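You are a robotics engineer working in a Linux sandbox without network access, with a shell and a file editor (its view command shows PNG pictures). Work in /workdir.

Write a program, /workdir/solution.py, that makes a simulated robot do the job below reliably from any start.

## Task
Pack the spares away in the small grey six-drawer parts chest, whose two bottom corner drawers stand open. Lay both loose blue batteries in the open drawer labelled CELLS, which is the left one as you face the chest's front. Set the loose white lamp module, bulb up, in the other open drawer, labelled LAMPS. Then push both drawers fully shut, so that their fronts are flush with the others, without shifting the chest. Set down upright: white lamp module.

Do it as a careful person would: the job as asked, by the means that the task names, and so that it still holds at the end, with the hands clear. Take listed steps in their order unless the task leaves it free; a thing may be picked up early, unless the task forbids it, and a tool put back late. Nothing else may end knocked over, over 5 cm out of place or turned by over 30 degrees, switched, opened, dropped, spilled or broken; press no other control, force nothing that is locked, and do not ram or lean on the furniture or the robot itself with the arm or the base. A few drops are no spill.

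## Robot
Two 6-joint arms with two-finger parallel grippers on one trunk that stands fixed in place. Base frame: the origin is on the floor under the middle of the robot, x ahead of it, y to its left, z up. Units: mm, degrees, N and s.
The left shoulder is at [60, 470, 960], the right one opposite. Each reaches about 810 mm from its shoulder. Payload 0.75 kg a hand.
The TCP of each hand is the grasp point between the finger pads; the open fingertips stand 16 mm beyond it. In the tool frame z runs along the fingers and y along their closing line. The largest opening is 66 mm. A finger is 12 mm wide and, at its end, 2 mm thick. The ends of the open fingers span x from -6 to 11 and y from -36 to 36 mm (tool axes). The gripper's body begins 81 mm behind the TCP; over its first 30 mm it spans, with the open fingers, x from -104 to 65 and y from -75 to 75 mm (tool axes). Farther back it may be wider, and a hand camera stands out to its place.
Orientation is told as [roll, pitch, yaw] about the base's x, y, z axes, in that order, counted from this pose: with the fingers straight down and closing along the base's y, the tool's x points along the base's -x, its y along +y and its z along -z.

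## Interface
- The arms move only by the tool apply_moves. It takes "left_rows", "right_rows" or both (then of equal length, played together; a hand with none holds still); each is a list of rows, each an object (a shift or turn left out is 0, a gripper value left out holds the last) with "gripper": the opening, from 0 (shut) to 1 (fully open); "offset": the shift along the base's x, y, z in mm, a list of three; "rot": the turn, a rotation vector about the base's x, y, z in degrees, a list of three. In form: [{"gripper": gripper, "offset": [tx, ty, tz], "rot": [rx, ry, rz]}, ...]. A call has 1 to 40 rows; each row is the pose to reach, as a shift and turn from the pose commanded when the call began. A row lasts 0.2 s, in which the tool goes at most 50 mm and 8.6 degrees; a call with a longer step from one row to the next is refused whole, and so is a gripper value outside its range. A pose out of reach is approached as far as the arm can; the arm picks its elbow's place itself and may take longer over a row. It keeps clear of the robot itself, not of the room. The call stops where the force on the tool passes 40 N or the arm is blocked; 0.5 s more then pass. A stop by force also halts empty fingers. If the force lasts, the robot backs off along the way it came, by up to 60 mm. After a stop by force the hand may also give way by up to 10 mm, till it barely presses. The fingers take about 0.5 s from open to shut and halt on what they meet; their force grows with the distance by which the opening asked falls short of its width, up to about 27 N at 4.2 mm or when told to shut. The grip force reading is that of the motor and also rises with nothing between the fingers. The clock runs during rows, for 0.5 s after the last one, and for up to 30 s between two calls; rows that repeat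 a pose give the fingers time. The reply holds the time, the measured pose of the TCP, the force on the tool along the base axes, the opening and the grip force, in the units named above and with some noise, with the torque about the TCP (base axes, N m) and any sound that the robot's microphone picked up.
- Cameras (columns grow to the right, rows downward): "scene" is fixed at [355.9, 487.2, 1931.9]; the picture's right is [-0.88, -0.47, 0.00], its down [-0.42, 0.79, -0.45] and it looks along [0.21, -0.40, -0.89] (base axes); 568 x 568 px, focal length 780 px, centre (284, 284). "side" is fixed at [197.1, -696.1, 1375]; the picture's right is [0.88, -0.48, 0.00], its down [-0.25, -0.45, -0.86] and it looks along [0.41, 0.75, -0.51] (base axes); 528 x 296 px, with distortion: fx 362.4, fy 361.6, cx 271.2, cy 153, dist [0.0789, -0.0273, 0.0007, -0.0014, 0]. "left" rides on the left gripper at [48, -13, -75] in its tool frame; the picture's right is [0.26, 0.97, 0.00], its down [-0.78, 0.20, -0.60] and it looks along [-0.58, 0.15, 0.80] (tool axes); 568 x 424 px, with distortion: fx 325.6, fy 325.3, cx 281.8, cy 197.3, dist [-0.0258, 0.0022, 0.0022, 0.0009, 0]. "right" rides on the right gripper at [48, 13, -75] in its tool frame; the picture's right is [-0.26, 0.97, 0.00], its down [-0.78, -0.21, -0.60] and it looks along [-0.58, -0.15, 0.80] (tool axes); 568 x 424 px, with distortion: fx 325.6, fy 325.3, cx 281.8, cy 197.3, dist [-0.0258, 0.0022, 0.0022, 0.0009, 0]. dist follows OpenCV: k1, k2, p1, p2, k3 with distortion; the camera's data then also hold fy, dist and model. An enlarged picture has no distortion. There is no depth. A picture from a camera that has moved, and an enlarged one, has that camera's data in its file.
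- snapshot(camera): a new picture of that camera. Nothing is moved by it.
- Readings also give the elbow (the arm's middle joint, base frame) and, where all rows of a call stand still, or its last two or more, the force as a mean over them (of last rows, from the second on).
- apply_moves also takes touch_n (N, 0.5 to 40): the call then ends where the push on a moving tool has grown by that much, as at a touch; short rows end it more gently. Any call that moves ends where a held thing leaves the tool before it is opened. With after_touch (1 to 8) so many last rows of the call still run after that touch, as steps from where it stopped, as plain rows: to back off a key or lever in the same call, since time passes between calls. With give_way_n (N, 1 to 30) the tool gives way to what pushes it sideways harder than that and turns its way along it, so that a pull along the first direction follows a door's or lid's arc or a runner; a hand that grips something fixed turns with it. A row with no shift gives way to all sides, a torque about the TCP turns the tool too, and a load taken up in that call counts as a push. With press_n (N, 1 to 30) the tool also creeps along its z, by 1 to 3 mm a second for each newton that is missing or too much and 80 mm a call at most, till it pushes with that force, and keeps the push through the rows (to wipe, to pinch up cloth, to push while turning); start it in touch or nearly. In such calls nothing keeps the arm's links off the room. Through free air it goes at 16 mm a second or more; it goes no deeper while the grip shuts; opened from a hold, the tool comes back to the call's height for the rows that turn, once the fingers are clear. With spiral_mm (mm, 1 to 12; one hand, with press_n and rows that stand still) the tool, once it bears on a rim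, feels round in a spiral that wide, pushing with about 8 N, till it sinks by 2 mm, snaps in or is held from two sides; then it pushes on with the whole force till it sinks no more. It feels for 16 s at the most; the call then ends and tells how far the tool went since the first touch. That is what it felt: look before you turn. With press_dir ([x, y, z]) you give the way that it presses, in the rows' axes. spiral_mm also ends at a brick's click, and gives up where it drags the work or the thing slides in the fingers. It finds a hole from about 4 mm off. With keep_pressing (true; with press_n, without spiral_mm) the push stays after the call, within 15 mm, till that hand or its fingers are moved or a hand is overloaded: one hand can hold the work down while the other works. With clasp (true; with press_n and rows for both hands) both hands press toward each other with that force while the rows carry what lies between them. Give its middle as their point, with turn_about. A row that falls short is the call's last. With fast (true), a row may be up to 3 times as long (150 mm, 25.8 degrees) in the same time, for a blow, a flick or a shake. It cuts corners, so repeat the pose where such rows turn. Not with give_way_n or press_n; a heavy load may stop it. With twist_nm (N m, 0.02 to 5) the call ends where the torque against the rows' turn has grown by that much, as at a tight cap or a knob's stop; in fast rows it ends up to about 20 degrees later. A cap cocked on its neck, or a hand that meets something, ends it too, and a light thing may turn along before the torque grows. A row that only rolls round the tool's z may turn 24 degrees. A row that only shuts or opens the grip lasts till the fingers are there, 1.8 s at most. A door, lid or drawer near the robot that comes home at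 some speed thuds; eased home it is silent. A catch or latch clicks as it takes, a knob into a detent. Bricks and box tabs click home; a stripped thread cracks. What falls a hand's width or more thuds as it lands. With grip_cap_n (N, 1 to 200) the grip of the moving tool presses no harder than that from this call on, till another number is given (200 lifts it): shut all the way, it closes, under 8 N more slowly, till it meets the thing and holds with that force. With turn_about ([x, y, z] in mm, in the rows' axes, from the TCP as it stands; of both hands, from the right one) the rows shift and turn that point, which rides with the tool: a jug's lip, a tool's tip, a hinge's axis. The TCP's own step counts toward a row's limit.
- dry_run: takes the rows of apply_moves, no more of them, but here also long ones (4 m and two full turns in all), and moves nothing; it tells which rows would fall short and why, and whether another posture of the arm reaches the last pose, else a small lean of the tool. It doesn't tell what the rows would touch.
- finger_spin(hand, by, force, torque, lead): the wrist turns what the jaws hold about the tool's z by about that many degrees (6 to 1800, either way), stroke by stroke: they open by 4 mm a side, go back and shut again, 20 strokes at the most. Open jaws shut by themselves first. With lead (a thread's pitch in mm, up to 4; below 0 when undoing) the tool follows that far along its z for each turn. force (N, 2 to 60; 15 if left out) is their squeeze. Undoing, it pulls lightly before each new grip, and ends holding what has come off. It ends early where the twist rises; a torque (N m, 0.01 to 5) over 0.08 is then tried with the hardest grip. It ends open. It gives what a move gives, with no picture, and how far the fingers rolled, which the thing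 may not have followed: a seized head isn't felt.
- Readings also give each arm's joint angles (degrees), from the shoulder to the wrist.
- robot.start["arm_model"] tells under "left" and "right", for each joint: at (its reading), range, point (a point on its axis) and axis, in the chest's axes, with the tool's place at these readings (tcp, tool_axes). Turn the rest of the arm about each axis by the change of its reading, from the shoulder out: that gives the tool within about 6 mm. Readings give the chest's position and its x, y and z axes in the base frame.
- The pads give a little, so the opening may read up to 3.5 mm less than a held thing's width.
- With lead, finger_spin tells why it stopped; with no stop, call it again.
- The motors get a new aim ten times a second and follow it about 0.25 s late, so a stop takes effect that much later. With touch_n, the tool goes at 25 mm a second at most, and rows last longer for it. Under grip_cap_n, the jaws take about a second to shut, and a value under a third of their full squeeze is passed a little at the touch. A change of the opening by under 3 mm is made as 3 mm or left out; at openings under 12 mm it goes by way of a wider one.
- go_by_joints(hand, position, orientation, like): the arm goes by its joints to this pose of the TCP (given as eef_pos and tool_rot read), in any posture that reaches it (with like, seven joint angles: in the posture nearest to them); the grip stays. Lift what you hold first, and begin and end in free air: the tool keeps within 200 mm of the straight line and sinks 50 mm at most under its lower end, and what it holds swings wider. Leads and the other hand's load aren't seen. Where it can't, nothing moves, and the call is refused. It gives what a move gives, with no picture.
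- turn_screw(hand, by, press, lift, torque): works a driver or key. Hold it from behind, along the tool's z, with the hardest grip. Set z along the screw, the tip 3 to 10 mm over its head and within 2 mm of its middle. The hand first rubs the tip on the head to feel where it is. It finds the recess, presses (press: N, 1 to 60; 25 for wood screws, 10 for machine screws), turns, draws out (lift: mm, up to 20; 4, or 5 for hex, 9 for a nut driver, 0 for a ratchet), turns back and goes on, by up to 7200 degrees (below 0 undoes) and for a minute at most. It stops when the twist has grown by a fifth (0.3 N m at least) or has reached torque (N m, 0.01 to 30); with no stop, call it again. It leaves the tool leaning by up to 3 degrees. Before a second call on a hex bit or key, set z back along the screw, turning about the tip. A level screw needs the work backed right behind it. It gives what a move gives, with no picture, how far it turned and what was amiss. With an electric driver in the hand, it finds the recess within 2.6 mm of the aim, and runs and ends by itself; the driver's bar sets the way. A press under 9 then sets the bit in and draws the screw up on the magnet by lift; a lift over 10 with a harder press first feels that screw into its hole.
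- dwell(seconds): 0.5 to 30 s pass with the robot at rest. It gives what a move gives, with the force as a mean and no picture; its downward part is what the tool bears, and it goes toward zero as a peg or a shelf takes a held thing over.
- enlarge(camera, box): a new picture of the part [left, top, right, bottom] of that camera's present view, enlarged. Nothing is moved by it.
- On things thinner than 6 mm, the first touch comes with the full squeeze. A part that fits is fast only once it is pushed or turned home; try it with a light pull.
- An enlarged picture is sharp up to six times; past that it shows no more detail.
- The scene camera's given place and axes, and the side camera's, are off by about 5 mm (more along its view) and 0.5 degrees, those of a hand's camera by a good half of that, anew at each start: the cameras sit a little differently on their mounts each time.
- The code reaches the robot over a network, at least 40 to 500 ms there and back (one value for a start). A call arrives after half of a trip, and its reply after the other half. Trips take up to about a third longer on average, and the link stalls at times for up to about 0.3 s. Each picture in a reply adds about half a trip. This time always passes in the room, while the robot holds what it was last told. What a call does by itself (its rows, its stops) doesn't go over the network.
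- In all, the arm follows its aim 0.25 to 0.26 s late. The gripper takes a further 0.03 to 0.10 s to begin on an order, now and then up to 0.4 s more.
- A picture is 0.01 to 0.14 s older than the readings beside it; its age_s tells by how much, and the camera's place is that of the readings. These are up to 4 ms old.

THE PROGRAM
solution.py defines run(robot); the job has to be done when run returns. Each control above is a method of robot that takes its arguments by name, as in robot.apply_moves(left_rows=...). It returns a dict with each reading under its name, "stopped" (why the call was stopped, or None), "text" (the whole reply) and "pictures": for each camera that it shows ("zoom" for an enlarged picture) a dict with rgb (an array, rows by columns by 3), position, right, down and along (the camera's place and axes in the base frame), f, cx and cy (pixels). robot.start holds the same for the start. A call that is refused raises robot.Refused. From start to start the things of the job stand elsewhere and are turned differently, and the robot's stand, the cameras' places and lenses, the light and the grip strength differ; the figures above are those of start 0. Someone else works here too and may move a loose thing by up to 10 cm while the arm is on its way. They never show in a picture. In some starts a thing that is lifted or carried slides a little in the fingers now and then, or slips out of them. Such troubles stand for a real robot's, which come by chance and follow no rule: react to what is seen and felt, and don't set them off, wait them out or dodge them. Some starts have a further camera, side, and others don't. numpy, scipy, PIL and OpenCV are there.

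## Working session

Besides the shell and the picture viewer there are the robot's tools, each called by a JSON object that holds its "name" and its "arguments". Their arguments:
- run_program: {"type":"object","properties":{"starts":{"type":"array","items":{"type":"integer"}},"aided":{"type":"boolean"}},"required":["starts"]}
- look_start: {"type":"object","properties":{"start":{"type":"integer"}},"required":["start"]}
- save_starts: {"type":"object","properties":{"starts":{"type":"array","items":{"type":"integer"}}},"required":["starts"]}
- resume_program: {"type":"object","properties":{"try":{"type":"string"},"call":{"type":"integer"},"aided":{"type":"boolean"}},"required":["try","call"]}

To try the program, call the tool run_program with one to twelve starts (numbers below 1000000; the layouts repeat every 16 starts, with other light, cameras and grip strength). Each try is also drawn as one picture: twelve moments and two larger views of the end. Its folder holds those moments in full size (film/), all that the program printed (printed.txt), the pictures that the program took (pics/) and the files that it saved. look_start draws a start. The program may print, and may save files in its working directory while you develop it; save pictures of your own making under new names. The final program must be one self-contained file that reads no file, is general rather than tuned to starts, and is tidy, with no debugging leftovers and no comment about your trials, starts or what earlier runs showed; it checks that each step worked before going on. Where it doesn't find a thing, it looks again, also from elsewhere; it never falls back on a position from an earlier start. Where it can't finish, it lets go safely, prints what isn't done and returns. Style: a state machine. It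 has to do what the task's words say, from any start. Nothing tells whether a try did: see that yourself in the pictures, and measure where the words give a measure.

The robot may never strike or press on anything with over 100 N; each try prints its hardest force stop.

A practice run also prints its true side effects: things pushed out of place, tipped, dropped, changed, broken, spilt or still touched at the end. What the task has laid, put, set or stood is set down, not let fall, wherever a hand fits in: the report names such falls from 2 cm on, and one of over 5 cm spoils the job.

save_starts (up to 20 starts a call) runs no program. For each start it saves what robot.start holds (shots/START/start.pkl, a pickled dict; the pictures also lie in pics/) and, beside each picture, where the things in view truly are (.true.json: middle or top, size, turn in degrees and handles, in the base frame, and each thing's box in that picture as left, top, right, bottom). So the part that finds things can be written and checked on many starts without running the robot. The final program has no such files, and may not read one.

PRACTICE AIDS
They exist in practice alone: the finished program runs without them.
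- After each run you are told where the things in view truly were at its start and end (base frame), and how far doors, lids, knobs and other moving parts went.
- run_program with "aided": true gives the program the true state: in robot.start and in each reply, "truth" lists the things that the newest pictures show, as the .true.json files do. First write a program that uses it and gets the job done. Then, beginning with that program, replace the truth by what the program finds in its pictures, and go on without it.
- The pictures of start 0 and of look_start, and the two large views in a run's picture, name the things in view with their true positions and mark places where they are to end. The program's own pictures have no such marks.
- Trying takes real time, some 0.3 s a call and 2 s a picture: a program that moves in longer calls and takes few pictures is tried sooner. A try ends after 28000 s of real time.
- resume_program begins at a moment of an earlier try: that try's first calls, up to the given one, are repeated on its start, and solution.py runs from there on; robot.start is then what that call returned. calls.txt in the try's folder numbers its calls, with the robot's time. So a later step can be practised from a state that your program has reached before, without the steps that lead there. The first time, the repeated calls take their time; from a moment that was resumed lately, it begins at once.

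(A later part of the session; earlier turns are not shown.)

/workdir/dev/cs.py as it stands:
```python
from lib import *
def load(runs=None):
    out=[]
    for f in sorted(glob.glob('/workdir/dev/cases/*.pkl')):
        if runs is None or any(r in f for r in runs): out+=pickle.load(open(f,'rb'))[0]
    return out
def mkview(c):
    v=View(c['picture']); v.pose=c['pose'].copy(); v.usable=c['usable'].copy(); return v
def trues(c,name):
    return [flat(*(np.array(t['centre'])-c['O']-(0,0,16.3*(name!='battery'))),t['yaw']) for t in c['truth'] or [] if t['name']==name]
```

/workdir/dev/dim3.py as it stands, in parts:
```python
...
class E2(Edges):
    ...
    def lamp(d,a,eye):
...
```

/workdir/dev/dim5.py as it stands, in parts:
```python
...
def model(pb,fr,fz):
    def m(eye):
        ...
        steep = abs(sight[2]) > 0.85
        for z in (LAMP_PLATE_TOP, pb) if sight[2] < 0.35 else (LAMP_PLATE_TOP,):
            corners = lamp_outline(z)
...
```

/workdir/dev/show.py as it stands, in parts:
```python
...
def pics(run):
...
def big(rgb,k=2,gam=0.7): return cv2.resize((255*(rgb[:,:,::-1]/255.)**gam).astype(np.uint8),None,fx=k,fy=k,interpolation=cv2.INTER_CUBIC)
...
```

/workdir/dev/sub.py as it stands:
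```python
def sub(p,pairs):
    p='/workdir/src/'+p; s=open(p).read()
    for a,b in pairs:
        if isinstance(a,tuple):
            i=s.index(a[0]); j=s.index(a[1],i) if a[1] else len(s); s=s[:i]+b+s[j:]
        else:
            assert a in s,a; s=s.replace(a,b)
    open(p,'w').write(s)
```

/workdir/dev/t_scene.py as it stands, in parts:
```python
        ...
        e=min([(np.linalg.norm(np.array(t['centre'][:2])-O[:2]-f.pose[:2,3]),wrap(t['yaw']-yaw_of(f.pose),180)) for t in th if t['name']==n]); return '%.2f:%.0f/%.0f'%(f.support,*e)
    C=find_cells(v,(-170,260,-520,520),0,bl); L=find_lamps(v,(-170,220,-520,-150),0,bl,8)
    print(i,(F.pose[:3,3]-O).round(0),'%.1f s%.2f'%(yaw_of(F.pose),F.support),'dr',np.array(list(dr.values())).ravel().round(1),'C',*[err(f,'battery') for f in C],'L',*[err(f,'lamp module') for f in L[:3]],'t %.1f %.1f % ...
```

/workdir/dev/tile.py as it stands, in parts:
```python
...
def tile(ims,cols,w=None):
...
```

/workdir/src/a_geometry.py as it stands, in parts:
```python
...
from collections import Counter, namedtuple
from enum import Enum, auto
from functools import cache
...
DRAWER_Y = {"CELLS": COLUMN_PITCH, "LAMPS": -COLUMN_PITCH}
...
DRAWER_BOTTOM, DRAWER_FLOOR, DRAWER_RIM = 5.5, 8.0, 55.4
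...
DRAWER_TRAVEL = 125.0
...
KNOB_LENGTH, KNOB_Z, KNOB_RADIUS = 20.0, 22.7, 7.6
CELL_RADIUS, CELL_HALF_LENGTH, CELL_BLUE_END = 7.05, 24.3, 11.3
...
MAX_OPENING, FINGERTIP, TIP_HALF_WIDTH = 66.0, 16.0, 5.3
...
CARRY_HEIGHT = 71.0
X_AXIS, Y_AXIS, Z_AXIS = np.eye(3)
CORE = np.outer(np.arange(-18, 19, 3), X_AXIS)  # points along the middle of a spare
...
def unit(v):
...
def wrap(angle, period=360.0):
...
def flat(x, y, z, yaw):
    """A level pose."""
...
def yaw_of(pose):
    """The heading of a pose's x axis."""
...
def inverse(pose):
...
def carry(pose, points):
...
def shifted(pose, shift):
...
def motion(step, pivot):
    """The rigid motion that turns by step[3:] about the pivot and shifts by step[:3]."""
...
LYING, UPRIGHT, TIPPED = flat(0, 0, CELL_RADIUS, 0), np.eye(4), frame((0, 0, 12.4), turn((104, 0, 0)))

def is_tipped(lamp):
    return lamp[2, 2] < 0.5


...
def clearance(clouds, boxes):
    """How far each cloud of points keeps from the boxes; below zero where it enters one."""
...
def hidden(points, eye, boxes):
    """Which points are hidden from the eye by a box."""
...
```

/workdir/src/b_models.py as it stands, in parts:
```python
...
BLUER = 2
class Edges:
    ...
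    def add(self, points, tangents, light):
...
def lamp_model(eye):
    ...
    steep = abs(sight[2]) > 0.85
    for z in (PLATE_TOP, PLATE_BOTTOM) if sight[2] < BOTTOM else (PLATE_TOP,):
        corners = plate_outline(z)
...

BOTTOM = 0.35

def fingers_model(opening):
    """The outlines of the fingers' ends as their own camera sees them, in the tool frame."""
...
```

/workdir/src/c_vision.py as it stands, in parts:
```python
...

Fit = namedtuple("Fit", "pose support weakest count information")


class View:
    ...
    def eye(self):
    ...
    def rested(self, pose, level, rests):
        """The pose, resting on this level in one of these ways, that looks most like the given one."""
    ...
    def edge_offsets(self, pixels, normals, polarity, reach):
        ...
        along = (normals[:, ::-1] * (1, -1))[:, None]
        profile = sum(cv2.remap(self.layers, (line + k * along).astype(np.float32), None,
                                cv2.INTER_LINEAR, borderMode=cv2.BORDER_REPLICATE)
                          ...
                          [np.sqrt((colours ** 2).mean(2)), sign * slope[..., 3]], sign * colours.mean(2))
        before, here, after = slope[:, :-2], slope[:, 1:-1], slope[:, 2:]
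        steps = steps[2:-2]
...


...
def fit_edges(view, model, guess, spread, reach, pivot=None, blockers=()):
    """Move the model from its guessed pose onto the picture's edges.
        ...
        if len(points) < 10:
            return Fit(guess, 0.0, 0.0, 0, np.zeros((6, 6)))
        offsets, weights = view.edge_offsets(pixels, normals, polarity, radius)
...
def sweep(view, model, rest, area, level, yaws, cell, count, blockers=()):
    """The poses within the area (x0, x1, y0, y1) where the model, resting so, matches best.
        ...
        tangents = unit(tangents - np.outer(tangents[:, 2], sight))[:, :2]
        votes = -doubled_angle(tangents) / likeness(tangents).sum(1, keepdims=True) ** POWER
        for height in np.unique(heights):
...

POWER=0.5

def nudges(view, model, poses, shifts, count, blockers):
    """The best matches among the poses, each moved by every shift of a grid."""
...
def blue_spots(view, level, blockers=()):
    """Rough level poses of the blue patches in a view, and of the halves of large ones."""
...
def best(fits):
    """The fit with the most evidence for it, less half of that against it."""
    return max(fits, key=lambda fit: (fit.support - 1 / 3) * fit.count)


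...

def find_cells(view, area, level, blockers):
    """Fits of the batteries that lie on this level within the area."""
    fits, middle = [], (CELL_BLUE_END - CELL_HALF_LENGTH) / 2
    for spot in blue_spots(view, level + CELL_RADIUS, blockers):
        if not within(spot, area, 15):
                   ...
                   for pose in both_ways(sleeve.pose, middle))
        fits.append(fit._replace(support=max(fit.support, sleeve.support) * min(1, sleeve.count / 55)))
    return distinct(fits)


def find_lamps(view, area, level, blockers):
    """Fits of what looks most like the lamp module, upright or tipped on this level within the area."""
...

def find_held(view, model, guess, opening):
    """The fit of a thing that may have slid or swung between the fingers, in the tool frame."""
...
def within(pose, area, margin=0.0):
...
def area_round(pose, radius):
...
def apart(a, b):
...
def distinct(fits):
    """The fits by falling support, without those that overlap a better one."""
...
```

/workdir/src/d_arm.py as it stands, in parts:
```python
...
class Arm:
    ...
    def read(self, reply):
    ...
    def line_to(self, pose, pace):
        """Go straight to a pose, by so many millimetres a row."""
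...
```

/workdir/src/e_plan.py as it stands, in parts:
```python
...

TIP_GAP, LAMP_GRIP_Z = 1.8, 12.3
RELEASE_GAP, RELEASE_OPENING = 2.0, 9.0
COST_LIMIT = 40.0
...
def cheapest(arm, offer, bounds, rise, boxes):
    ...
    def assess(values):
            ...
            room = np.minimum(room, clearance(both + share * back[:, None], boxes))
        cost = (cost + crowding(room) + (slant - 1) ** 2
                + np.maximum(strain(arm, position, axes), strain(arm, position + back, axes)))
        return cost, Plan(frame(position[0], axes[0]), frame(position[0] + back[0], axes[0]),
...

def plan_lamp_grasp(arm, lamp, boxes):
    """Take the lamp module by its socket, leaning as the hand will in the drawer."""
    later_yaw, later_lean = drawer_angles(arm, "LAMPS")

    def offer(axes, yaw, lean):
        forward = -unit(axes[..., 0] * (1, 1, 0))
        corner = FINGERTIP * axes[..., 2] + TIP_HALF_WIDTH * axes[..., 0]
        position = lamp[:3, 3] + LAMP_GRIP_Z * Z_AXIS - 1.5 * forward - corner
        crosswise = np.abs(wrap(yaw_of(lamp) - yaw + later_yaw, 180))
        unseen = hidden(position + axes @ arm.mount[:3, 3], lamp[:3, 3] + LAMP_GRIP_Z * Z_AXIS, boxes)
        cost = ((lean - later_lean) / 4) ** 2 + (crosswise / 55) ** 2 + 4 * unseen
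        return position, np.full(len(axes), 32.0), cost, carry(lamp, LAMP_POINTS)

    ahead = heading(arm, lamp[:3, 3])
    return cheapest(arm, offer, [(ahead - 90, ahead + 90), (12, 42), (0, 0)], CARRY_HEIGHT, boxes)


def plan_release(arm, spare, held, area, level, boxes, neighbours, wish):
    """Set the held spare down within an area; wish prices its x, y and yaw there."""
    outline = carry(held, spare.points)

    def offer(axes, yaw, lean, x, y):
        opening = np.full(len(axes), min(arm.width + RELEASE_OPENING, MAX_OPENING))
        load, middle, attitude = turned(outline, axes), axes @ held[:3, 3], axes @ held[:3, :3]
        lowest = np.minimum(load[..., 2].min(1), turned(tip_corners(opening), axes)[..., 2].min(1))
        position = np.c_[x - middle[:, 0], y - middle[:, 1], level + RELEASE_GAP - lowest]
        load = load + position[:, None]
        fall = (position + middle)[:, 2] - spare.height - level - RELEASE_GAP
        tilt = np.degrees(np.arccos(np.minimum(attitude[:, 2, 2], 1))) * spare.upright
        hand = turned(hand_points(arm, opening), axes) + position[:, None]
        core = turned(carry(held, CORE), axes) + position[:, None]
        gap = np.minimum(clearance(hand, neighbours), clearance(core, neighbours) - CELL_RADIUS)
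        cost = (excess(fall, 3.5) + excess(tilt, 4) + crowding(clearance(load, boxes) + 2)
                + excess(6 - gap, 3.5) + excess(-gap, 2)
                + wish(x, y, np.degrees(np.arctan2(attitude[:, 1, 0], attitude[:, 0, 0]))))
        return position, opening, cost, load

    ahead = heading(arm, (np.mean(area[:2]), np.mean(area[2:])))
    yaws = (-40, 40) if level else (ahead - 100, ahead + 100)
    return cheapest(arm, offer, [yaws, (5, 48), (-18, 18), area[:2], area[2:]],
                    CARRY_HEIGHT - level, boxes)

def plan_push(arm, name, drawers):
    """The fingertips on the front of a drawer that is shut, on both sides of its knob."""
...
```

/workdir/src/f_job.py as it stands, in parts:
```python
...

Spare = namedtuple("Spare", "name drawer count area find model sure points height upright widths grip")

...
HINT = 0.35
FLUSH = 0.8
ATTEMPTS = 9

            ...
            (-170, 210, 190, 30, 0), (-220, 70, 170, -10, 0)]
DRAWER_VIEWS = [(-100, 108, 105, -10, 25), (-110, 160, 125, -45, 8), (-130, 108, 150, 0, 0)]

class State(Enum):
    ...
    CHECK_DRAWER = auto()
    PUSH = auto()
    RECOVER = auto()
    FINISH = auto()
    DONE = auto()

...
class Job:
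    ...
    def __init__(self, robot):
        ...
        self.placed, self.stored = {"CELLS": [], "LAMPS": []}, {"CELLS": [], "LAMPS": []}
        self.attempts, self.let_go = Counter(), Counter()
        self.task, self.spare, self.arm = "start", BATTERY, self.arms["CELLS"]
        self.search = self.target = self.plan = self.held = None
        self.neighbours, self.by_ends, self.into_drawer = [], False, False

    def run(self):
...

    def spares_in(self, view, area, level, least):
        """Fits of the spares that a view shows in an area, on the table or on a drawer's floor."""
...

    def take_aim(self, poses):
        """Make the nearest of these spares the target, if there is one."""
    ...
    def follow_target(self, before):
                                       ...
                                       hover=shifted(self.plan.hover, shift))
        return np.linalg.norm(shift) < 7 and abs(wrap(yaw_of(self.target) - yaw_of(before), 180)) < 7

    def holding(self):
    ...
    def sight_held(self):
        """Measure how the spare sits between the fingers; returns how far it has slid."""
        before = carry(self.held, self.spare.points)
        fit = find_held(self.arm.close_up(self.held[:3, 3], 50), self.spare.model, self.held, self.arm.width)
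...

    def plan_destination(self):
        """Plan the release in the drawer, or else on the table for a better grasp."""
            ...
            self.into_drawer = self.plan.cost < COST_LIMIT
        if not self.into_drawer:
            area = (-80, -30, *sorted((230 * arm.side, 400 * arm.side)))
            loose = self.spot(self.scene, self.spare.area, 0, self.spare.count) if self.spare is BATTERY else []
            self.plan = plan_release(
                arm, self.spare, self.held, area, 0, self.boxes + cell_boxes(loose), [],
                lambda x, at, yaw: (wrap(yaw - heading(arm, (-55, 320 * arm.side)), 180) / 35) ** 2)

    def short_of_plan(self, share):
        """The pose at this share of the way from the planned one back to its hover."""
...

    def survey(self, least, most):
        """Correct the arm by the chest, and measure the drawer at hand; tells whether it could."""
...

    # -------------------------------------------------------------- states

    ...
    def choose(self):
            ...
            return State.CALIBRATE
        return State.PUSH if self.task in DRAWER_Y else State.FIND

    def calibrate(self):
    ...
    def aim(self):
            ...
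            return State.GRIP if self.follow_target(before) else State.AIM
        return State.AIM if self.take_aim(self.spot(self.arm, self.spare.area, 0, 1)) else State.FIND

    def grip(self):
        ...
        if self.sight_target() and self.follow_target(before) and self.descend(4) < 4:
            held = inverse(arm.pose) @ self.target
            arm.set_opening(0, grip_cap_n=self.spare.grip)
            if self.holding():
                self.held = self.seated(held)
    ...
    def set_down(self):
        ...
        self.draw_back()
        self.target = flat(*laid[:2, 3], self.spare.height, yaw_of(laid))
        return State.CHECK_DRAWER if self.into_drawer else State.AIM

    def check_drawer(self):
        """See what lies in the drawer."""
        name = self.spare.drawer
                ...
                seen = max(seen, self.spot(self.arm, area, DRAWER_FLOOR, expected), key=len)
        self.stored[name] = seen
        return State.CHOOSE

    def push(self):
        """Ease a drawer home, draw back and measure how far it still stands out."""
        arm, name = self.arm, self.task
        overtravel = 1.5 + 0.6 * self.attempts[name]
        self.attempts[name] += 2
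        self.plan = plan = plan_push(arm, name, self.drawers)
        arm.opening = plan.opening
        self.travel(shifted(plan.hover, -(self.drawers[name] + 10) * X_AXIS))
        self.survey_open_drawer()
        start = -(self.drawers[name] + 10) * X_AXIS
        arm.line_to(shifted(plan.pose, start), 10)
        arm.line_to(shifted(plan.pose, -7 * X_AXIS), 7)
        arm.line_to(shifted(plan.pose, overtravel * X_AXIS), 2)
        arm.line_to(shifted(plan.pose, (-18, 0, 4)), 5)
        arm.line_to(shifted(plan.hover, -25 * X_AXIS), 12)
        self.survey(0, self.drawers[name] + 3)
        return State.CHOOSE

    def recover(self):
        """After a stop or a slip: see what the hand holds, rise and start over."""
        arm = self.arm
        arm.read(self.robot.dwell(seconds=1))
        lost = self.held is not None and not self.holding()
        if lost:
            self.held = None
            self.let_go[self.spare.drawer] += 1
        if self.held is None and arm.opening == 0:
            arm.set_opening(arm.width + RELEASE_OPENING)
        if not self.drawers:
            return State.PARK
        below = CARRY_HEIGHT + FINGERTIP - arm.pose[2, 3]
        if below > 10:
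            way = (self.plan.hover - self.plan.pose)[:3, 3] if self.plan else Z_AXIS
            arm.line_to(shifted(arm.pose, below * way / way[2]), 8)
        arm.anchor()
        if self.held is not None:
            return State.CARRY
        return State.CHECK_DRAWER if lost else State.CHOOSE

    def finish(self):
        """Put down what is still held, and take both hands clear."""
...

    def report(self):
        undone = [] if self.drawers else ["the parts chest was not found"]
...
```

```bash
cd /workdir/dev; python3 - <<'E'
from sub import sub
sub('c_vision.py',[("** POWER","** 0.75"),("\nPOWER=0.5\n","")])
E
sed -i "s/find_lamps(v,(-170,220,-520,-150),0,bl,8)/find_lamps(v,(-150,165,-520,-150),0,bl)/" t_scene.py
(python3 t_lamp.py 0.35 > t.txt &  python3 t_lamp.py 1.1 > h.txt; wait); cat t.txt h.txt; (python3 t_scene.py 0 1 2 3 4 5 6 7 > t.txt & python3 t_scene.py 8 9 10 11 12 13 14 15 > h.txt; wait); cat t.txt h.txt
```

```text
('right', False) 16 old s, new s, old e, new e: mean [0.79 0.78 1.2  1.13] min [0.58 0.59] max [3.79 3.41] false [0.41 0.66]
('right', True) 38 old s, new s, old e, new e: mean [0.9  0.88 1.26 1.19] min [0.8  0.77] max [2.87 1.93] false [0.39 0.54]
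('scene', False) 5 old s, new s, old e, new e: mean [0.72 0.57 1.26 1.12] min [0.69 0.  ] max [2.12 1.68] false [0.54 0.83]
('scene', True) 5 old s, new s, old e, new e: mean [0.91 0.9  4.06 3.77] min [0.88 0.86] max [5.7  5.58] false [0.42 0.59]
('right', False) 16 old s, new s, old e, new e: mean [0.79 0.72 1.2  1.11] min [0.58 0.58] max [3.79 2.82] false [0.41 0.66]
('right', True) 38 old s, new s, old e, new e: mean [0.9  0.86 1.26 1.14] min [0.8  0.78] max [2.87 2.02] false [0.39 0.54]
('scene', False) 5 old s, new s, old e, new e: mean [0.72 0.54 1.26 1.7 ] min [0.69 0.  ] max [2.12 3.62] false [0.54 0.83]
('scene', True) 5 old s, new s, old e, new e: mean [0.91 0.88 4.06 4.06] min [0.88 0.81] max [5.7  5.66] false [0.42 0.59]
0 [10.  1. -8.] 0.2 s0.78 dr [120.2   0.8 119.9   0.8] C 0.77:1/-1 0.73:0/-0 L 0.74:159/-64 0.70:1/-1 0.43:154/-74 t 7.7 0.5 4.9
1 [-3. -4. -9.] -0.6 s0.76 dr [120.    0.8 120.1   0.8] C 0.78:1/-0 0.73:1/-0 L 0.59:1/-0 0.47:46/78 0.43:92/-88 t 6.5 0.4 5.1
2 [-2. -3.  3.] 0.5 s0.64 dr [119.8   0.7 119.8   0.7] C 0.87:1/2 0.73:0/-1 L 0.78:209/46 0.74:2/1 0.32:171/44 t 5.1 0.3 4.4
3 [  2. -13.   2.] -0.5 s0.84 dr [119.9   1.  119.8   0.9] C 0.90:1/-2 0.86:1/-0 L 0.72:1/-0 0.45:99/-33 0.38:120/-33 t 2.5 0.2 4.3
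4 [ 3. -3.  7.] 0.0 s0.81 dr [119.7   1.  119.7   0.8] C 0.93:1/-0 0.92:1/2 L 0.67:1/-1 0.65:211/86 0.34:287/87 t 4.2 0.4 3.9
5 [ -6. -17.   2.] -0.0 s0.79 dr [120.    0.8 120.    0.7] C 0.93:1/0 0.81:1/0 L 0.70:2/2 0.44:173/6 0.31:222/6 t 7.9 0.8 4.4
6 [-4. -2.  2.] -0.3 s0.83 dr [120.1   0.8 120.1   0.8] C 0.93:1/1 0.86:1/-2 L 0.71:88/18 0.58:103/19 0.52:1/-1 t 8.3 0.4 4.1
7 [ 3. -8.  3.] 0.2 s0.81 dr [119.6   0.9 120.    1. ] C 0.95:1/0 0.93:1/-0 L 0.74:1/-1 0.60:44/40 0.45:79/40 t 3.1 0.3 5.5
8 [-2. 11. -3.] -0.2 s0.80 dr [119.7   0.9 120.2   1. ] C 0.92:1/-0 0.91:1/0 L 0.71:2/0 0.57:231/12 0.37:199/21 t 3.6 0.2 4.6
9 [13.  5.  1.] -0.3 s0.79 dr [120.1   0.8 120.1   0.8] C 0.92:1/1 0.89:0/1 L 0.71:1/0 0.56:70/-83 0.50:96/-88 t 6.5 0.5 4.7
10 [  0. -17.  -0.] -0.5 s0.79 dr [119.8   0.8 120.1   0.9] C 0.85:0/-0 0.73:1/1 L 0.49:200/-60 0.46:111/16 0.29:96/23 t 5.8 0.4 4.8
11 [-3.  2.  4.] -0.1 s0.78 dr [119.7   0.9 120.1   0.9] C 0.88:0/0 0.70:0/-2 L 0.68:2/1 0.57:232/11 0.40:200/22 t 3.4 0.2 5.0
12 [-3.  8.  9.] -0.3 s0.83 dr [120.2   0.7 120.1   0.7] C 0.93:1/-1 0.61:13/-2 L 0.71:113/-79 0.45:126/24 0.39:162/3 t 7.1 0.4 4.1
13 [-1. -6. -1.] 0.5 s0.82 dr [120.    0.8 120.1   0.8] C 0.93:1/-1 0.75:0/-0 L 0.53:55/30 0.50:24/-1 0.29:69/37 t 7.7 0.5 4.3
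14 [-3. -2.  4.] 0.5 s0.81 dr [120.3   0.8 119.9   0.6] C 0.89:1/-0 0.88:0/-0 L 0.66:0/-1 0.42:75/52 t 7.4 0.4 4.0
15 [ 1. -7. -2.] 0.2 s0.82 dr [120.1   0.8 120.    0.8] C 0.93:1/1 0.89:0/-1 L 0.71:1/1 0.64:164/32 0.63:163/32 t 7.8 0.6 4.4
```

```bash
cd /workdir/dev; cp ../src/c_vision.py /tmp/c_vision_before.py; python3 - <<'E'
from sub import sub
sub('c_vision.py',[
(("        profile = sum(cv2.remap","        before, here"),'''        lanes = [cv2.remap(self.layers, (line + k * along).astype(np.float32), None,
                           cv2.INTER_LINEAR, borderMode=cv2.BORDER_REPLICATE) for k in (-1.6, 0, 1.6)]
        profile = sum(lanes) / 3
        slope, askew = profile[:, 2:] - profile[:, :-2], (lanes[2] - lanes[0])[:, 1:-1] * pitch / 1.6
        colours, kind, sign = slope[..., :3], np.abs(polarity)[:, None], np.sign(polarity)[:, None]
        any_colour = np.sqrt(np.maximum((colours ** 2 - SKEW * askew[..., :3] ** 2).mean(2), 0))
        slope = np.select([kind == 0, kind == BLUER], [any_colour, sign * slope[..., 3]], sign * colours.mean(2))
'''),("Fit = namedtuple","SKEW=3\nFit = namedtuple")])
E
(python3 t_lamp.py 0.35 > t.txt &  python3 t_tip.py 0.35 0 0.75 > h.txt; wait); cat t.txt; cut -c1-70 h.txt | tr -d "',"; (python3 t_scene.py 0 1 2 3 4 5 6 7 > t.txt & python3 t_scene.py 8 9 10 11 12 13 14 15 > h.txt; wait); cat t.txt h.txt | cut -c1-150
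```

```text
('right', False) 16 old s, new s, old e, new e: mean [0.79 0.75 1.2  1.17] min [0.58 0.53] max [3.79 3.5 ] false [0.41 0.65]
('right', True) 38 old s, new s, old e, new e: mean [0.9  0.86 1.26 1.19] min [0.8  0.76] max [2.87 1.94] false [0.39 0.48]
('scene', False) 5 old s, new s, old e, new e: mean [0.72 0.52 1.26 0.87] min [0.69 0.  ] max [2.12 1.22] false [0.54 0.7 ]
('scene', True) 5 old s, new s, old e, new e: mean [0.91 0.89 4.06 3.75] min [0.88 0.85] max [5.7 5.6] false [0.42 0.58]
0 2.0s [(0.71/0.64 T 0 0) (0.22/0.11 U 19 0)]
1 1.9s [(0.82/0.71 T 0 0)]
2 2.1s [(0.77/0.75 T 0 0) (0.28/0.16 T 15 -179)]
3 2.0s [(0.74/0.69 T 0 0) (0.23/0.15 U 23 0)]
4 4.3s [(0.54/0.50 T 0 0) (0.29/0.14 U 116 100) (0.22
5 2.1s [(0.80/0.74 T 1 0) (0.17/0.09 U 36 0) (0.15/0.
6 4.4s [(0.20/0.18 U 16 30) (0.17/0.06 T 250 -92) (0.
7 2.0s [(0.78/0.65 T 0 0) (0.18/0.07 U 24 0) (0.09/0.
8 4.2s [(0.59/0.56 T 1 0) (0.24/0.15 U 39 -2) (0.18/0
9 2.1s [(0.72/0.70 T 1 0) (0.19/0.05 T 16 177)]
10 4.4s [(0.66/0.61 T 0 0) (0.27/0.12 T 124 -101) (0.
11 2.2s [(0.80/0.76 T 2 0) (0.29/0.18 T 24 0)]
0 2.0s [(0.78/0.76 T 1 0) (0.27/0.15 U 21 -179) (0.13
1 2.1s [(0.82/0.79 T 2 0) (0.34/0.20 T 14 -179)]
2 2.1s [(0.80/0.65 T 0 0)]
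3 2.1s [(0.79/0.75 T 1 0) (0.27/0.19 U 23 -179)]
4 4.4s [(0.24/0.17 U 40 -178) (0.23/0.08 T 133 97) (0
5 2.0s [(0.80/0.78 T 1 0) (0.28/0.13 T 17 -179) (0.13
6 4.3s [(0.66/0.61 T 1 0) (0.19/0.13 T 146 175) (0.19
7 2.1s [(0.82/0.81 T 1 0) (0.12/0.09 U 40 -172) (0.05
8 4.3s [(0.52/0.37 T 0 0) (0.18/0.03 T 196 175) (0.17
9 2.0s [(0.80/0.72 T 1 0) (0.20/0.05 T 40 -179) (0.20
10 4.3s [(0.46/0.58 T 157 175) (0.43/0.36 T 15 179) (
11 2.2s [(0.43/0.33 U 8 -179) (0.21/0.15 T 50 173)]
0 [10.  1. -8.] 0.2 s0.76 dr [120.2   0.8 119.9   0.7] C 0.76:1/-1 0.73:0/-0 L 0.67:158/-64 0.62:1/-0 0.35:156/-74 t 8.1 0.5 5.2
1 [-3. -4. -8.] -0.6 s0.74 dr [120.    0.8 120.1   0.7] C 0.77:1/-0 0.68:1/-0 L 0.55:2/-1 0.42:46/77 0.38:119/-74 t 8.3 0.5 5.4
2 [-2. -3.  3.] 0.5 s0.64 dr [119.8   0.8 119.9   0.7] C 0.87:0/1 0.73:1/-1 L 0.65:2/1 0.52:100/44 0.28:171/44 t 4.8 0.3 4.2
3 [  2. -13.   2.] -0.5 s0.83 dr [119.9   0.9 119.8   0.9] C 0.90:1/2 0.86:1/-0 L 0.67:1/-0 0.40:99/-33 0.19:114/-33 t 4.5 0.3 5.1
4 [ 3. -4.  7.] -0.0 s0.80 dr [119.9   0.9 119.8   0.8] C 0.93:1/-0 0.92:1/2 L 0.63:2/-0 0.61:210/86 0.29:287/87 t 5.4 0.3 5.5
5 [ -6. -17.   2.] -0.1 s0.77 dr [120.    0.7 120.    0.7] C 0.92:1/1 0.80:1/1 L 0.64:2/2 0.28:147/7 0.28:223/6 t 8.8 0.6 5.2
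6 [-5. -2.  3.] -0.2 s0.80 dr [120.1   0.7 120.1   0.8] C 0.93:1/-0 0.86:1/-1 L 0.58:88/18 0.46:1/2 0.32:102/16 t 8.1 0.5 5.2
7 [ 3. -8.  3.] 0.2 s0.79 dr [119.6   0.9 120.    1. ] C 0.95:0/-0 0.92:1/-0 L 0.69:2/-0 0.58:46/40 0.42:74/40 t 3.2 0.2 5.5
8 [-2. 11. -3.] -0.2 s0.80 dr [119.7   0.9 120.2   0.9] C 0.92:1/0 0.91:1/0 L 0.67:2/0 0.35:230/12 0.29:194/20 t 4.0 0.3 5.2
9 [13.  5.  1.] -0.3 s0.77 dr [120.    0.7 120.1   0.7] C 0.92:1/0 0.89:0/1 L 0.67:1/0 0.48:43/-69 0.44:72/-83 t 7.4 0.6 5.3
10 [  0. -17.  -0.] -0.5 s0.75 dr [119.8   0.7 120.1   0.7] C 0.85:1/0 0.71:1/1 L 0.32:201/-61 0.26:96/23 0.25:123/17 t 6.6 0.4 5.8
11 [-3.  2.  4.] -0.2 s0.78 dr [119.7   0.9 120.1   0.9] C 0.87:0/1 0.69:0/-1 L 0.63:2/0 0.43:234/13 0.32:200/22 t 4.6 0.4 4.7
12 [-4.  8.  9.] -0.3 s0.79 dr [120.4   0.6 120.1   0.6] C 0.93:1/-0 0.61:13/-1 L 0.64:113/-79 0.40:123/25 0.33:160/6 t 9.2 0.4 5.4
13 [-1. -6. -1.] 0.5 s0.79 dr [120.    0.7 120.    0.8] C 0.93:1/-1 0.72:0/-0 L 0.40:25/-2 0.29:63/36 0.24:70/36 t 9.6 0.6 5.0
14 [-3. -2.  4.] 0.5 s0.79 dr [120.2   0.7 120.    0.5] C 0.89:1/-1 0.88:1/-0 L 0.61:76/52 0.60:1/-1 t 8.1 0.3 5.8
15 [ 1. -7. -2.] 0.2 s0.80 dr [120.1   0.8 120.    0.8] C 0.93:1/1 0.89:13/-1 L 0.63:1/1 0.51:163/32 0.41:185/14 t 7.1 0.6 4.8
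```

```bash
cd /workdir/dev; cp /tmp/c_vision_before.py ../src/c_vision.py; python3 - <<'E'
from lib import *
P=pics('011_start9')
ims=[]
for c,p,o,t in P:
    if t in('push',): ims.append(big(p['rgb'],1))
for c,p,o,t in P:
    if t in('calibrate',) and 'dist' in p: ims.append(big(p['rgb'],1))
cv2.imwrite('v.png',tile([ims[i] for i in (0,1,5,6)],2,760))
E
```

```text
(no output)
```

View /workdir/dev/v.png

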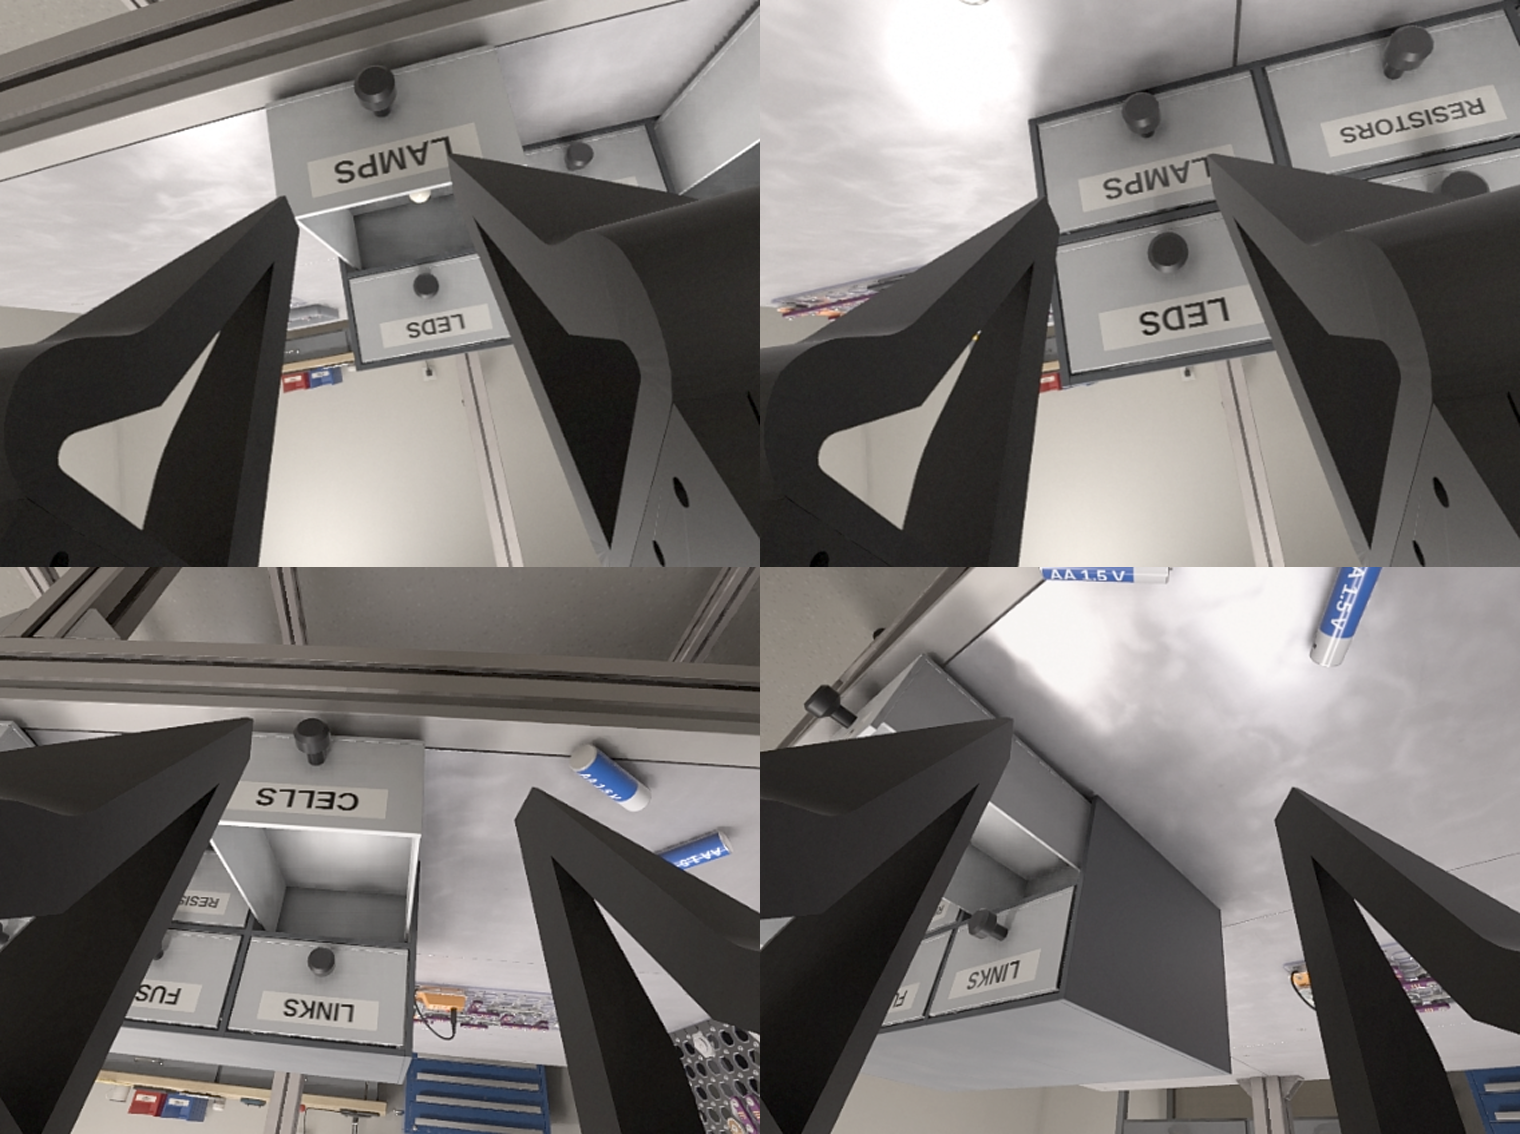

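```bash
cd /workdir/dev; python3 - <<'E'
from sub import sub
sub('b_models.py',[("sight[2] < BOTTOM","sight[2] < 0.35"),("\nBOTTOM = 0.35\n","\n")])
sub('a_geometry.py',[
('''def is_tipped(lamp):
    return lamp[2, 2] < 0.5
''','''def is_tipped(pose):
    return pose[2, 2] < 0.5


def displacement(before, after, points):
    """How far a thing with these points has moved; turning it onto itself does not count."""
    return np.linalg.norm(carry(before, points)[:, None] - carry(after, points), axis=2).min(1).max()
'''),
])
sub('c_vision.py',[
('"pose support weakest count information")\n','"pose support weakest count information")\nNO_FIT = Fit(np.eye(4), 0.0, 0.0, 0, np.zeros((6, 6)))\n'),
("Fit(guess, 0.0, 0.0, 0, np.zeros((6, 6)))","NO_FIT._replace(pose=guess)"),
("(fit.support - 1 / 3) * fit.count)","(fit.support - 1 / 3) * fit.count, default=NO_FIT)"),
("def find_cells(view, area, level, blockers):","def find_cells(view, area, level, rest, blockers):"),
("blue_spots(view, level + CELL_RADIUS, blockers)","blue_spots(view, level + rest[2, 3], blockers)"),
("min(1, sleeve.count / 55)))\n    return distinct(fits)","min(1, sleeve.count / 55)))\n    return fits"),
(("def find_lamps(","def find_held("),'''def find_lamps(view, area, level, rest, blockers):
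    """Fits of what looks most like the lamp module, resting so on this level within the area."""
    fits, steps = [], np.arange(-6, 6.1, 1.2)
    shifts = steps[:, None, None] * X_AXIS + steps[:, None] * Y_AXIS
    yaws = np.arange(0, 360 if is_tipped(rest) else 180, 6.0)
    for guess in sweep(view, lamp_model, rest, area, level, yaws, 1.5, 4, blockers):
        scale, pivot = view.scale(guess[:3, 3]), guess[:3, 3]
        swung = [motion(np.array([0, 0, 0, 0, 0, yaw]), pivot) @ guess for yaw in range(-8, 9, 2)]
        fit = best(fit_edges(view, lamp_model, pose, (3, 3, 3, 1.5, 1.5, 3), 1.5 * scale, pivot, blockers)
                   for pose in nudges(view, lamp_model, swung, shifts, 3, blockers))
        fit = fit_edges(view, lamp_model, fit.pose, (3, 3, 2, 1, 1, 3), scale, pivot, blockers)
        fits.append(fit._replace(support=min(fit.support, fit.weakest + 0.15) * min(1, fit.count / 110)))
    return fits


'''),
])
sub('e_plan.py',[
("TIP_GAP, LAMP_GRIP_Z = 1.8, 12.3","TIP_GAP, LAMP_GRIP_Z = 1.8, 15.0\nTABLE_SAFE_X = -85.0  # things are not lifted nearer to the table's edge than this"),
("        cost = (cost + crowding(room) + (slant - 1) ** 2\n","        outward = np.minimum(TABLE_SAFE_X - position[:, 0], 0) - back[:, 0]\n        cost = (cost + crowding(room) + (slant - 1) ** 2 + excess(outward, 15)\n"),
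(("def plan_lamp_grasp(","def plan_push("),'''def plan_lamp_grasp(arm, lamp, boxes):
    """Take the lamp module by its socket, as nearly as can be like the hand will hold it in the drawer."""
    later_yaw, later_lean = drawer_angles(arm, "LAMPS")
    up, socket = lamp[:3, 2], carry(lamp, LAMP_GRIP_Z * Z_AXIS)

    def offer(axes, yaw, lean):
        edge = -np.sign(axes[..., 0] @ up)[:, None] * axes[..., 0]
        corner = FINGERTIP * axes[..., 2] + TIP_HALF_WIDTH * edge
        position = socket + 1.5 * unit(edge - np.outer(edge @ up, up)) - corner
        slope, skew = np.degrees([np.arccos(-axes[..., 2] @ up), np.arcsin(axes[..., 1] @ up)])
        if is_tipped(lamp):
            cost = excess(slope - 55, 12) + (skew / 6) ** 2
        else:
            crosswise = wrap(yaw_of(lamp) - yaw + later_yaw, 180)
            cost = ((slope - later_lean) / 4) ** 2 + (crosswise / 55) ** 2
        unseen = hidden(position + axes @ arm.mount[:3, 3], socket, boxes)
        return position, np.full(len(axes), 32.0), cost + 4 * unseen, carry(lamp, LAMP_POINTS)

    ahead = heading(arm, socket)
    choices = [(12, 42)] + [(42, 50), (-42, 0)] * int(is_tipped(lamp))
    return min((cheapest(arm, offer, [(ahead - 110, ahead + 110), leans, (0, 0)], CARRY_HEIGHT, boxes)
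                for leans in choices), key=lambda plan: plan.cost)


def plan_release(arm, spare, held, area, level, boxes, neighbours, wish):
    """Set the held spare down within an area; wish prices its x, y and yaw there."""
    outline = carry(held, spare.points)

    def offer(axes, yaw, lean, x, y):
        opening = np.full(len(axes), min(arm.width + RELEASE_OPENING, MAX_OPENING))
        load, middle, attitude = turned(outline, axes), axes @ held[:3, 3], axes @ held[:3, :3]
        lowest = np.minimum(load[..., 2].min(1), turned(tip_corners(opening), axes)[..., 2].min(1))
        position = np.c_[x - middle[:, 0], y - middle[:, 1], level + RELEASE_GAP - lowest]
        load = load + position[:, None]
        fall = (position + middle)[:, 2] - spare.rests[0][2, 3] - level - RELEASE_GAP
        tilt = np.degrees(np.arccos(np.minimum(attitude[:, 2, 2], 1))) * spare.upright
        hand = turned(hand_points(arm, opening), axes) + position[:, None]
        core = turned(carry(held, CORE), axes) + position[:, None]
        gap = np.minimum(clearance(hand, neighbours), clearance(core, neighbours) - CELL_RADIUS)
        cost = (excess(fall, 3.5) + excess(tilt, 4 if level else 10) + crowding(clearance(load, boxes) + 2)
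                + excess(6 - gap, 3.5) + excess(-gap, 2)
                + wish(x, y, np.degrees(np.arctan2(attitude[:, 1, 0], attitude[:, 0, 0]))))
        return position, opening, cost, load

    ahead = heading(arm, (np.mean(area[:2]), np.mean(area[2:])))
    yaws = (-40, 40) if level else (ahead - 110, ahead + 110)
    leans = (-42, 48) if spare.upright and not level else (5, 48)
    return cheapest(arm, offer, [yaws, leans, (-18, 18), area[:2], area[2:]], CARRY_HEIGHT - level, boxes)


'''),
])
sub('f_job.py',[
(("Spare = namedtuple","HINT ="),'''Spare = namedtuple("Spare", "name drawer count area find model sure points rests upright widths grip")

BATTERY = Spare(name="battery", drawer="CELLS", count=2, area=(-150, 250, -50, 540),
                find=find_cells, model=cell_model, sure=0.5, points=CELL_POINTS,
                rests=[LYING], upright=False, widths=(8, 56), grip=200)
LAMP = Spare(name="lamp module", drawer="LAMPS", count=1, area=(-150, 165, -520, 50),
             find=find_lamps, model=lamp_model, sure=0.6, points=LAMP_POINTS,
             rests=[UPRIGHT, TIPPED], upright=True, widths=(6, 25), grip=14)

'''),
("FLUSH = 0.8\n","FLUSH, WIDE_OPEN = 0.8, 100.0\n"),
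("    PUSH = auto()\n","    PUSH = auto()\n    CHECK_TABLE = auto()\n    PULL = auto()\n"),
("        self.attempts, self.let_go = Counter(), Counter()\n","        self.attempts, self.let_go = Counter(), Counter()\n        self.handled, self.shut_once = set(), set()\n"),
("        self.neighbours, self.by_ends, self.into_drawer = [], False, False\n","        self.neighbours, self.by_ends, self.into_drawer, self.slipped = [], False, False, False\n"),
(("    def spares_in(","    def take_aim("),'''    def level_under(self, pose):
        """The height of what bears a thing there: a drawer's floor or the table."""
        return DRAWER_FLOOR * any(within(pose, drawer_area(*drawer)) for drawer in self.drawers.items())

    def spares_in(self, view, area, level, least):
        """Fits of the spares that a view shows in an area; one that was handled may have tipped."""
        rests = self.spare.rests[:None if self.spare.name in self.handled else 1]
        return distinct(fit for rest in rests for fit in self.spare.find(view, area, level, rest, self.boxes)
                        if fit.support > least and self.level_under(fit.pose) == level)

    def spot(self, camera, area, level, most):
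        """Up to so many spares in an area, each confirmed in an enlarged picture."""
        found = []
        for rough in self.spares_in(camera.view(), area, level, HINT):
            if len(found) < most:
                view = camera.view(rough.pose[:3, 3], 55)
                fits = self.spares_in(view, area_round(rough.pose, 25), level, self.spare.sure)
                found = distinct(found + [fit._replace(pose=view.rested(fit.pose, level, self.spare.rests))
                                          for fit in fits])
        return [fit.pose for fit in found]

    def searches(self):
        """The spares seen on the table, from one viewpoint after another."""
        area, missing = self.spare.area, self.spare.count - len(self.stored[self.spare.drawer])
        yield self.spot(self.scene, area, 0, missing)
        self.arm.opening = MAX_OPENING
        for lookout in LOOKOUTS:
            self.visit(lookout)
            yield self.spot(self.arm, area, 0, missing)
        self.retire(self.arm)
        self.handled.add(self.spare.name)
        for x, y in product(np.arange(area[0] + 70, area[1], 140), np.arange(area[2] + 70, area[3], 140)):
            view, tile = self.scene.view((x, y, 0), 130), area_round(flat(x, y, 0, 0), 70)
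            yield [view.rested(fit.pose, 0, self.spare.rests)
                   for fit in self.spares_in(view, tile, 0, self.spare.sure)]

    def sight_target(self):
        """See the target again with the hand's camera; tells whether it is still there."""
        view, level = self.arm.view(self.target[:3, 3], 65), self.level_under(self.target)
        fits = self.spares_in(view, area_round(self.target, 45), level, self.spare.sure - 0.05)
        return self.take_aim([fit.pose for fit in fits])

'''),
("        return np.linalg.norm(shift) < 7 and abs(wrap(yaw_of(self.target) - yaw_of(before), 180)) < 7\n",
 "        turned_by = wrap(yaw_of(self.target) - yaw_of(before), 360 if is_tipped(before) else 180)\n        return np.linalg.norm(shift) < 7 and abs(turned_by) < 7\n"),
(("        before = carry(self.held, self.spare.points)","    def plan_destination"),'''        before, view = self.held, self.arm.close_up(self.held[:3, 3], 62 if self.spare is LAMP else 50)
        fit = find_held(view, self.spare.model, before, self.arm.width)
        if fit.support > 0.55:
            self.held = fit.pose
        return displacement(before, self.held, self.spare.points)

'''),
(("        if not self.into_drawer:\n            area = (-80","    def short_of_plan"),'''        if not self.into_drawer:
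            area = (-80, -30, *sorted((230 * arm.side, 400 * arm.side)))
            ahead = heading(arm, (-55, 320 * arm.side))
            loose = [] if self.spare is LAMP else self.spot(self.scene, self.spare.area, 0, 2)
            self.plan = plan_release(arm, self.spare, self.held, area, 0, self.boxes + cell_boxes(loose), [],
                                     lambda x, at, yaw: (wrap(yaw - ahead, 180) / 35) ** 2 * self.by_ends)

'''),
("    def survey(self",'''    def rise(self):
        """Get up from wherever the hand is, along the planned way."""
        below = CARRY_HEIGHT + FINGERTIP - self.arm.pose[2, 3]
        if below > 10:
            way = (self.plan.hover - self.plan.pose)[:3, 3] if self.plan else Z_AXIS
            self.arm.line_to(shifted(self.arm.pose, below * way / way[2]), 8)

    def survey(self'''),
("    # -------------------------------------------------------------- states",'''    def face_drawer(self):
        """Plan the hand's pose at the shut drawer's front, and go to just before its present one."""
        name = self.spare.drawer
        self.plan = plan_push(self.arm, name, self.drawers)
        self.arm.opening = self.plan.opening
        self.travel(shifted(self.plan.hover, -(self.drawers[name] + 10) * X_AXIS))
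        self.survey_open_drawer()
        self.arm.line_to(shifted(self.plan.pose, -(self.drawers[name] + 10) * X_AXIS), 10)

    # -------------------------------------------------------------- states'''),
("        return State.PUSH if self.task in DRAWER_Y else State.FIND\n","        if self.task in DRAWER_Y:\n            return State.PUSH\n        return State.FIND if self.drawers[self.spare.drawer] > WIDE_OPEN else State.PULL\n"),
("        return State.AIM if self.take_aim(self.spot(self.arm, self.spare.area, 0, 1)) else State.FIND\n",
 "        if self.level_under(self.target):\n            return State.CHECK_DRAWER\n        return State.AIM if self.take_aim(self.spot(self.arm, self.spare.area, 0, 1)) else State.FIND\n"),
("            held = inverse(arm.pose) @ self.target\n","            held = inverse(arm.pose) @ self.target\n            self.handled.add(self.spare.name)\n"),
("        self.target = flat(*laid[:2, 3], self.spare.height, yaw_of(laid))\n","        self.target = flat(*laid[:2, 3], 0, yaw_of(laid)) @ self.spare.rests[0]\n"),
("        self.stored[name] = seen\n        return State.CHOOSE\n",'''        known, fell = self.stored[name], self.slipped and len(seen) > len(self.stored[name])
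        self.stored[name], self.slipped = [pose for pose in seen if not is_tipped(pose)], False
        if fell or any(map(is_tipped, seen)):
            self.target = max(seen, key=lambda pose: min((apart(pose, old) for old in known), default=0))
            self.take_aim(seen)
            self.plan_grasp()
            if self.plan.cost < COST_LIMIT:
                self.stored[name] = self.placed[name] = [pose for pose in seen if pose is not self.target]
                return State.AIM
        return State.CHOOSE
'''),
('"""See what lies in the drawer."""','"""See what lies in the drawer; what fell or tipped there is taken up again."""'),
(("    def push(self):","    def report("),'''    def push(self):
        """Ease a drawer home, draw back and measure how far it still stands out."""
        arm, name = self.arm, self.task
        overtravel = 1.5 + 0.6 * self.attempts[name]
        self.attempts[name] += 2
        self.face_drawer()
        arm.line_to(shifted(self.plan.pose, -7 * X_AXIS), 7)
        arm.line_to(shifted(self.plan.pose, overtravel * X_AXIS), 2)
        arm.line_to(shifted(self.plan.pose, (-18, 0, 4)), 5)
        arm.line_to(shifted(self.plan.hover, -25 * X_AXIS), 12)
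        self.survey(0, self.drawers[name] + 3)
        return State.CHOOSE if name in self.shut_once else State.CHECK_TABLE

    def check_table(self):
        """See that no spare has been moved out of the drawer just before it was shut."""
        name, y = self.spare.drawer, DRAWER_Y[self.spare.drawer]
        self.shut_once.add(name)
        self.arm.opening = MAX_OPENING
        self.visit(TABLE_VIEW)
        if self.spot(self.arm, (-150, 0, y - 150, y + 150), 0, 1):
            self.stored[name] = []
        return State.CHOOSE

    def pull(self):
        """Draw a drawer out by its knob."""
        arm, name = self.arm, self.spare.drawer
        self.attempts[self.task] += 1.5
        self.face_drawer()
        knob = shifted(self.plan.pose, (-10, 0, -4))
        start, end = (shifted(knob, -out * X_AXIS) for out in (self.drawers[name], DRAWER_TRAVEL - 6))
        arm.line_to(start, 3)
        arm.settle(start, 1.7)
        arm.set_opening(0, grip_cap_n=6)
        if arm.width > KNOB_RADIUS / 2:
            self.drawers[name] = DRAWER_TRAVEL - 6
            arm.line_to(end, 6)
        arm.set_opening(self.plan.opening)
        self.rise()
        self.survey(0, DRAWER_TRAVEL)
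        return State.CHECK_DRAWER

    def recover(self):
        """After a stop or a slip: see what the hand holds, rise and start over."""
        arm = self.arm
        arm.read(self.robot.dwell(seconds=1))
        if self.held is not None and not self.holding():
            self.held, self.slipped = None, True
            self.let_go[self.spare.drawer] += 1
        if self.held is None and arm.opening == 0:
            arm.set_opening(arm.width + RELEASE_OPENING)
        if not self.drawers:
            return State.PARK
        self.rise()
        arm.anchor()
        if self.held is not None:
            return State.CARRY
        return State.CHECK_DRAWER if self.slipped else State.CHOOSE

    def finish(self):
        """Put down what is still held, and take both hands clear."""
        arm = self.arm
        if self.held is not None:
            laid = arm.pose @ self.held
            height = carry(laid, self.spare.points)[:, 2].min() - self.level_under(laid) - RELEASE_GAP
            with suppress(Blocked, self.robot.Refused):
                arm.line_to(shifted(arm.pose, -height * Z_AXIS), 4)
            self.held = None
        if arm.opening == 0:
            arm.set_opening(min(arm.width + RELEASE_OPENING, MAX_OPENING))
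        self.rise()
        for arm in self.arms.values():
            self.retire(arm)
        return State.DONE

'''),
("DRAWER_VIEWS = [","TABLE_VIEW = (-170, 108, 190, 0, -5)\nDRAWER_VIEWS = ["),
("            arm.set_opening(arm.width + RELEASE_OPENING)\n","            arm.set_opening(min(arm.width + RELEASE_OPENING, MAX_OPENING))\n"),
])
sub('a_geometry.py',[("from enum import","from contextlib import suppress\nfrom enum import")])
E
cat t_plan.py; cd ..; dev/build.sh
```

```text
exec(open('/workdir/dev/lib.py').read())
class FakeRobot: pass
def fake(i):
    r=FakeRobot(); r.start=pickle.load(open(f'/workdir/shots/{i}/start.pkl','rb')); O,th=truth(i)
    job=Job(r); job.drawers={n:120 for n in DRAWER_Y}
    for a in job.arms.values(): a.base=frame(-O)
    return job,O,th
def desc(arm,p):
    c=coordinates(p.pose); d=np.linalg.norm(carry(p.pose,(0,0,-200))-arm.shoulder); tip=carry(p.pose,(0,0,16))
    return 'c%.1f tip(%.0f %.0f %.0f) y%.0f l%.0f r%.0f d%.0f o%.0f'%(p.cost,*tip,*c[3:],d,p.opening)
if __name__=='__main__':
  for i in map(int,sys.argv[1:]):
    job,O,th=fake(i); t0=time.time()
    for t in th:
        if t['name'] not in('battery','lamp module'): continue
        c=np.array(t['centre'])-O
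        if c[0]>200: continue
        job.spare=BATTERY if t['name']=='battery' else LAMP; job.arm=arm=job.arms[job.spare.drawer]
        job.target=flat(c[0],c[1],job.spare.height,t['yaw']); job.plan_grasp(); g=job.plan
        s=f"{i} {t['name'][:3]} {c[:2].astype(int)} {t['yaw']:.0f}: {'END' if job.by_ends else ''} {desc(arm,g)} sk{wrap(coordinates(g.pose)[3]-t['yaw'],180):.0f}"
        T=job.target
        if job.spare is BATTERY and not job.by_ends: T=flat(*T[:3,3],coordinates(g.pose)[3])
        job.held=inverse(g.pose)@T; arm.width=48 if job.by_ends else 12; job.spot=lambda *a:[]
        job.plan_destination(); P=job.plan; s+=' -> '+desc(arm,P); 
        W=P.pose@job.held; s+=' yaw%.0f z%.1f'%(wrap(yaw_of(W),180),W[2,3]-job.spare.height)
        if job.into_drawer and job.spare is BATTERY: job.stored['CELLS'].append(flat(*W[:2,3],15,yaw_of(W)))
        print(s)
    for n in ('LAMPS','CELLS'):
        if i in (0,3,6,9): print('   push',desc(job.arms[n],plan_push(job.arms[n],n,job.drawers)))
  print(time.time()-t0)
1777 solution.py
```

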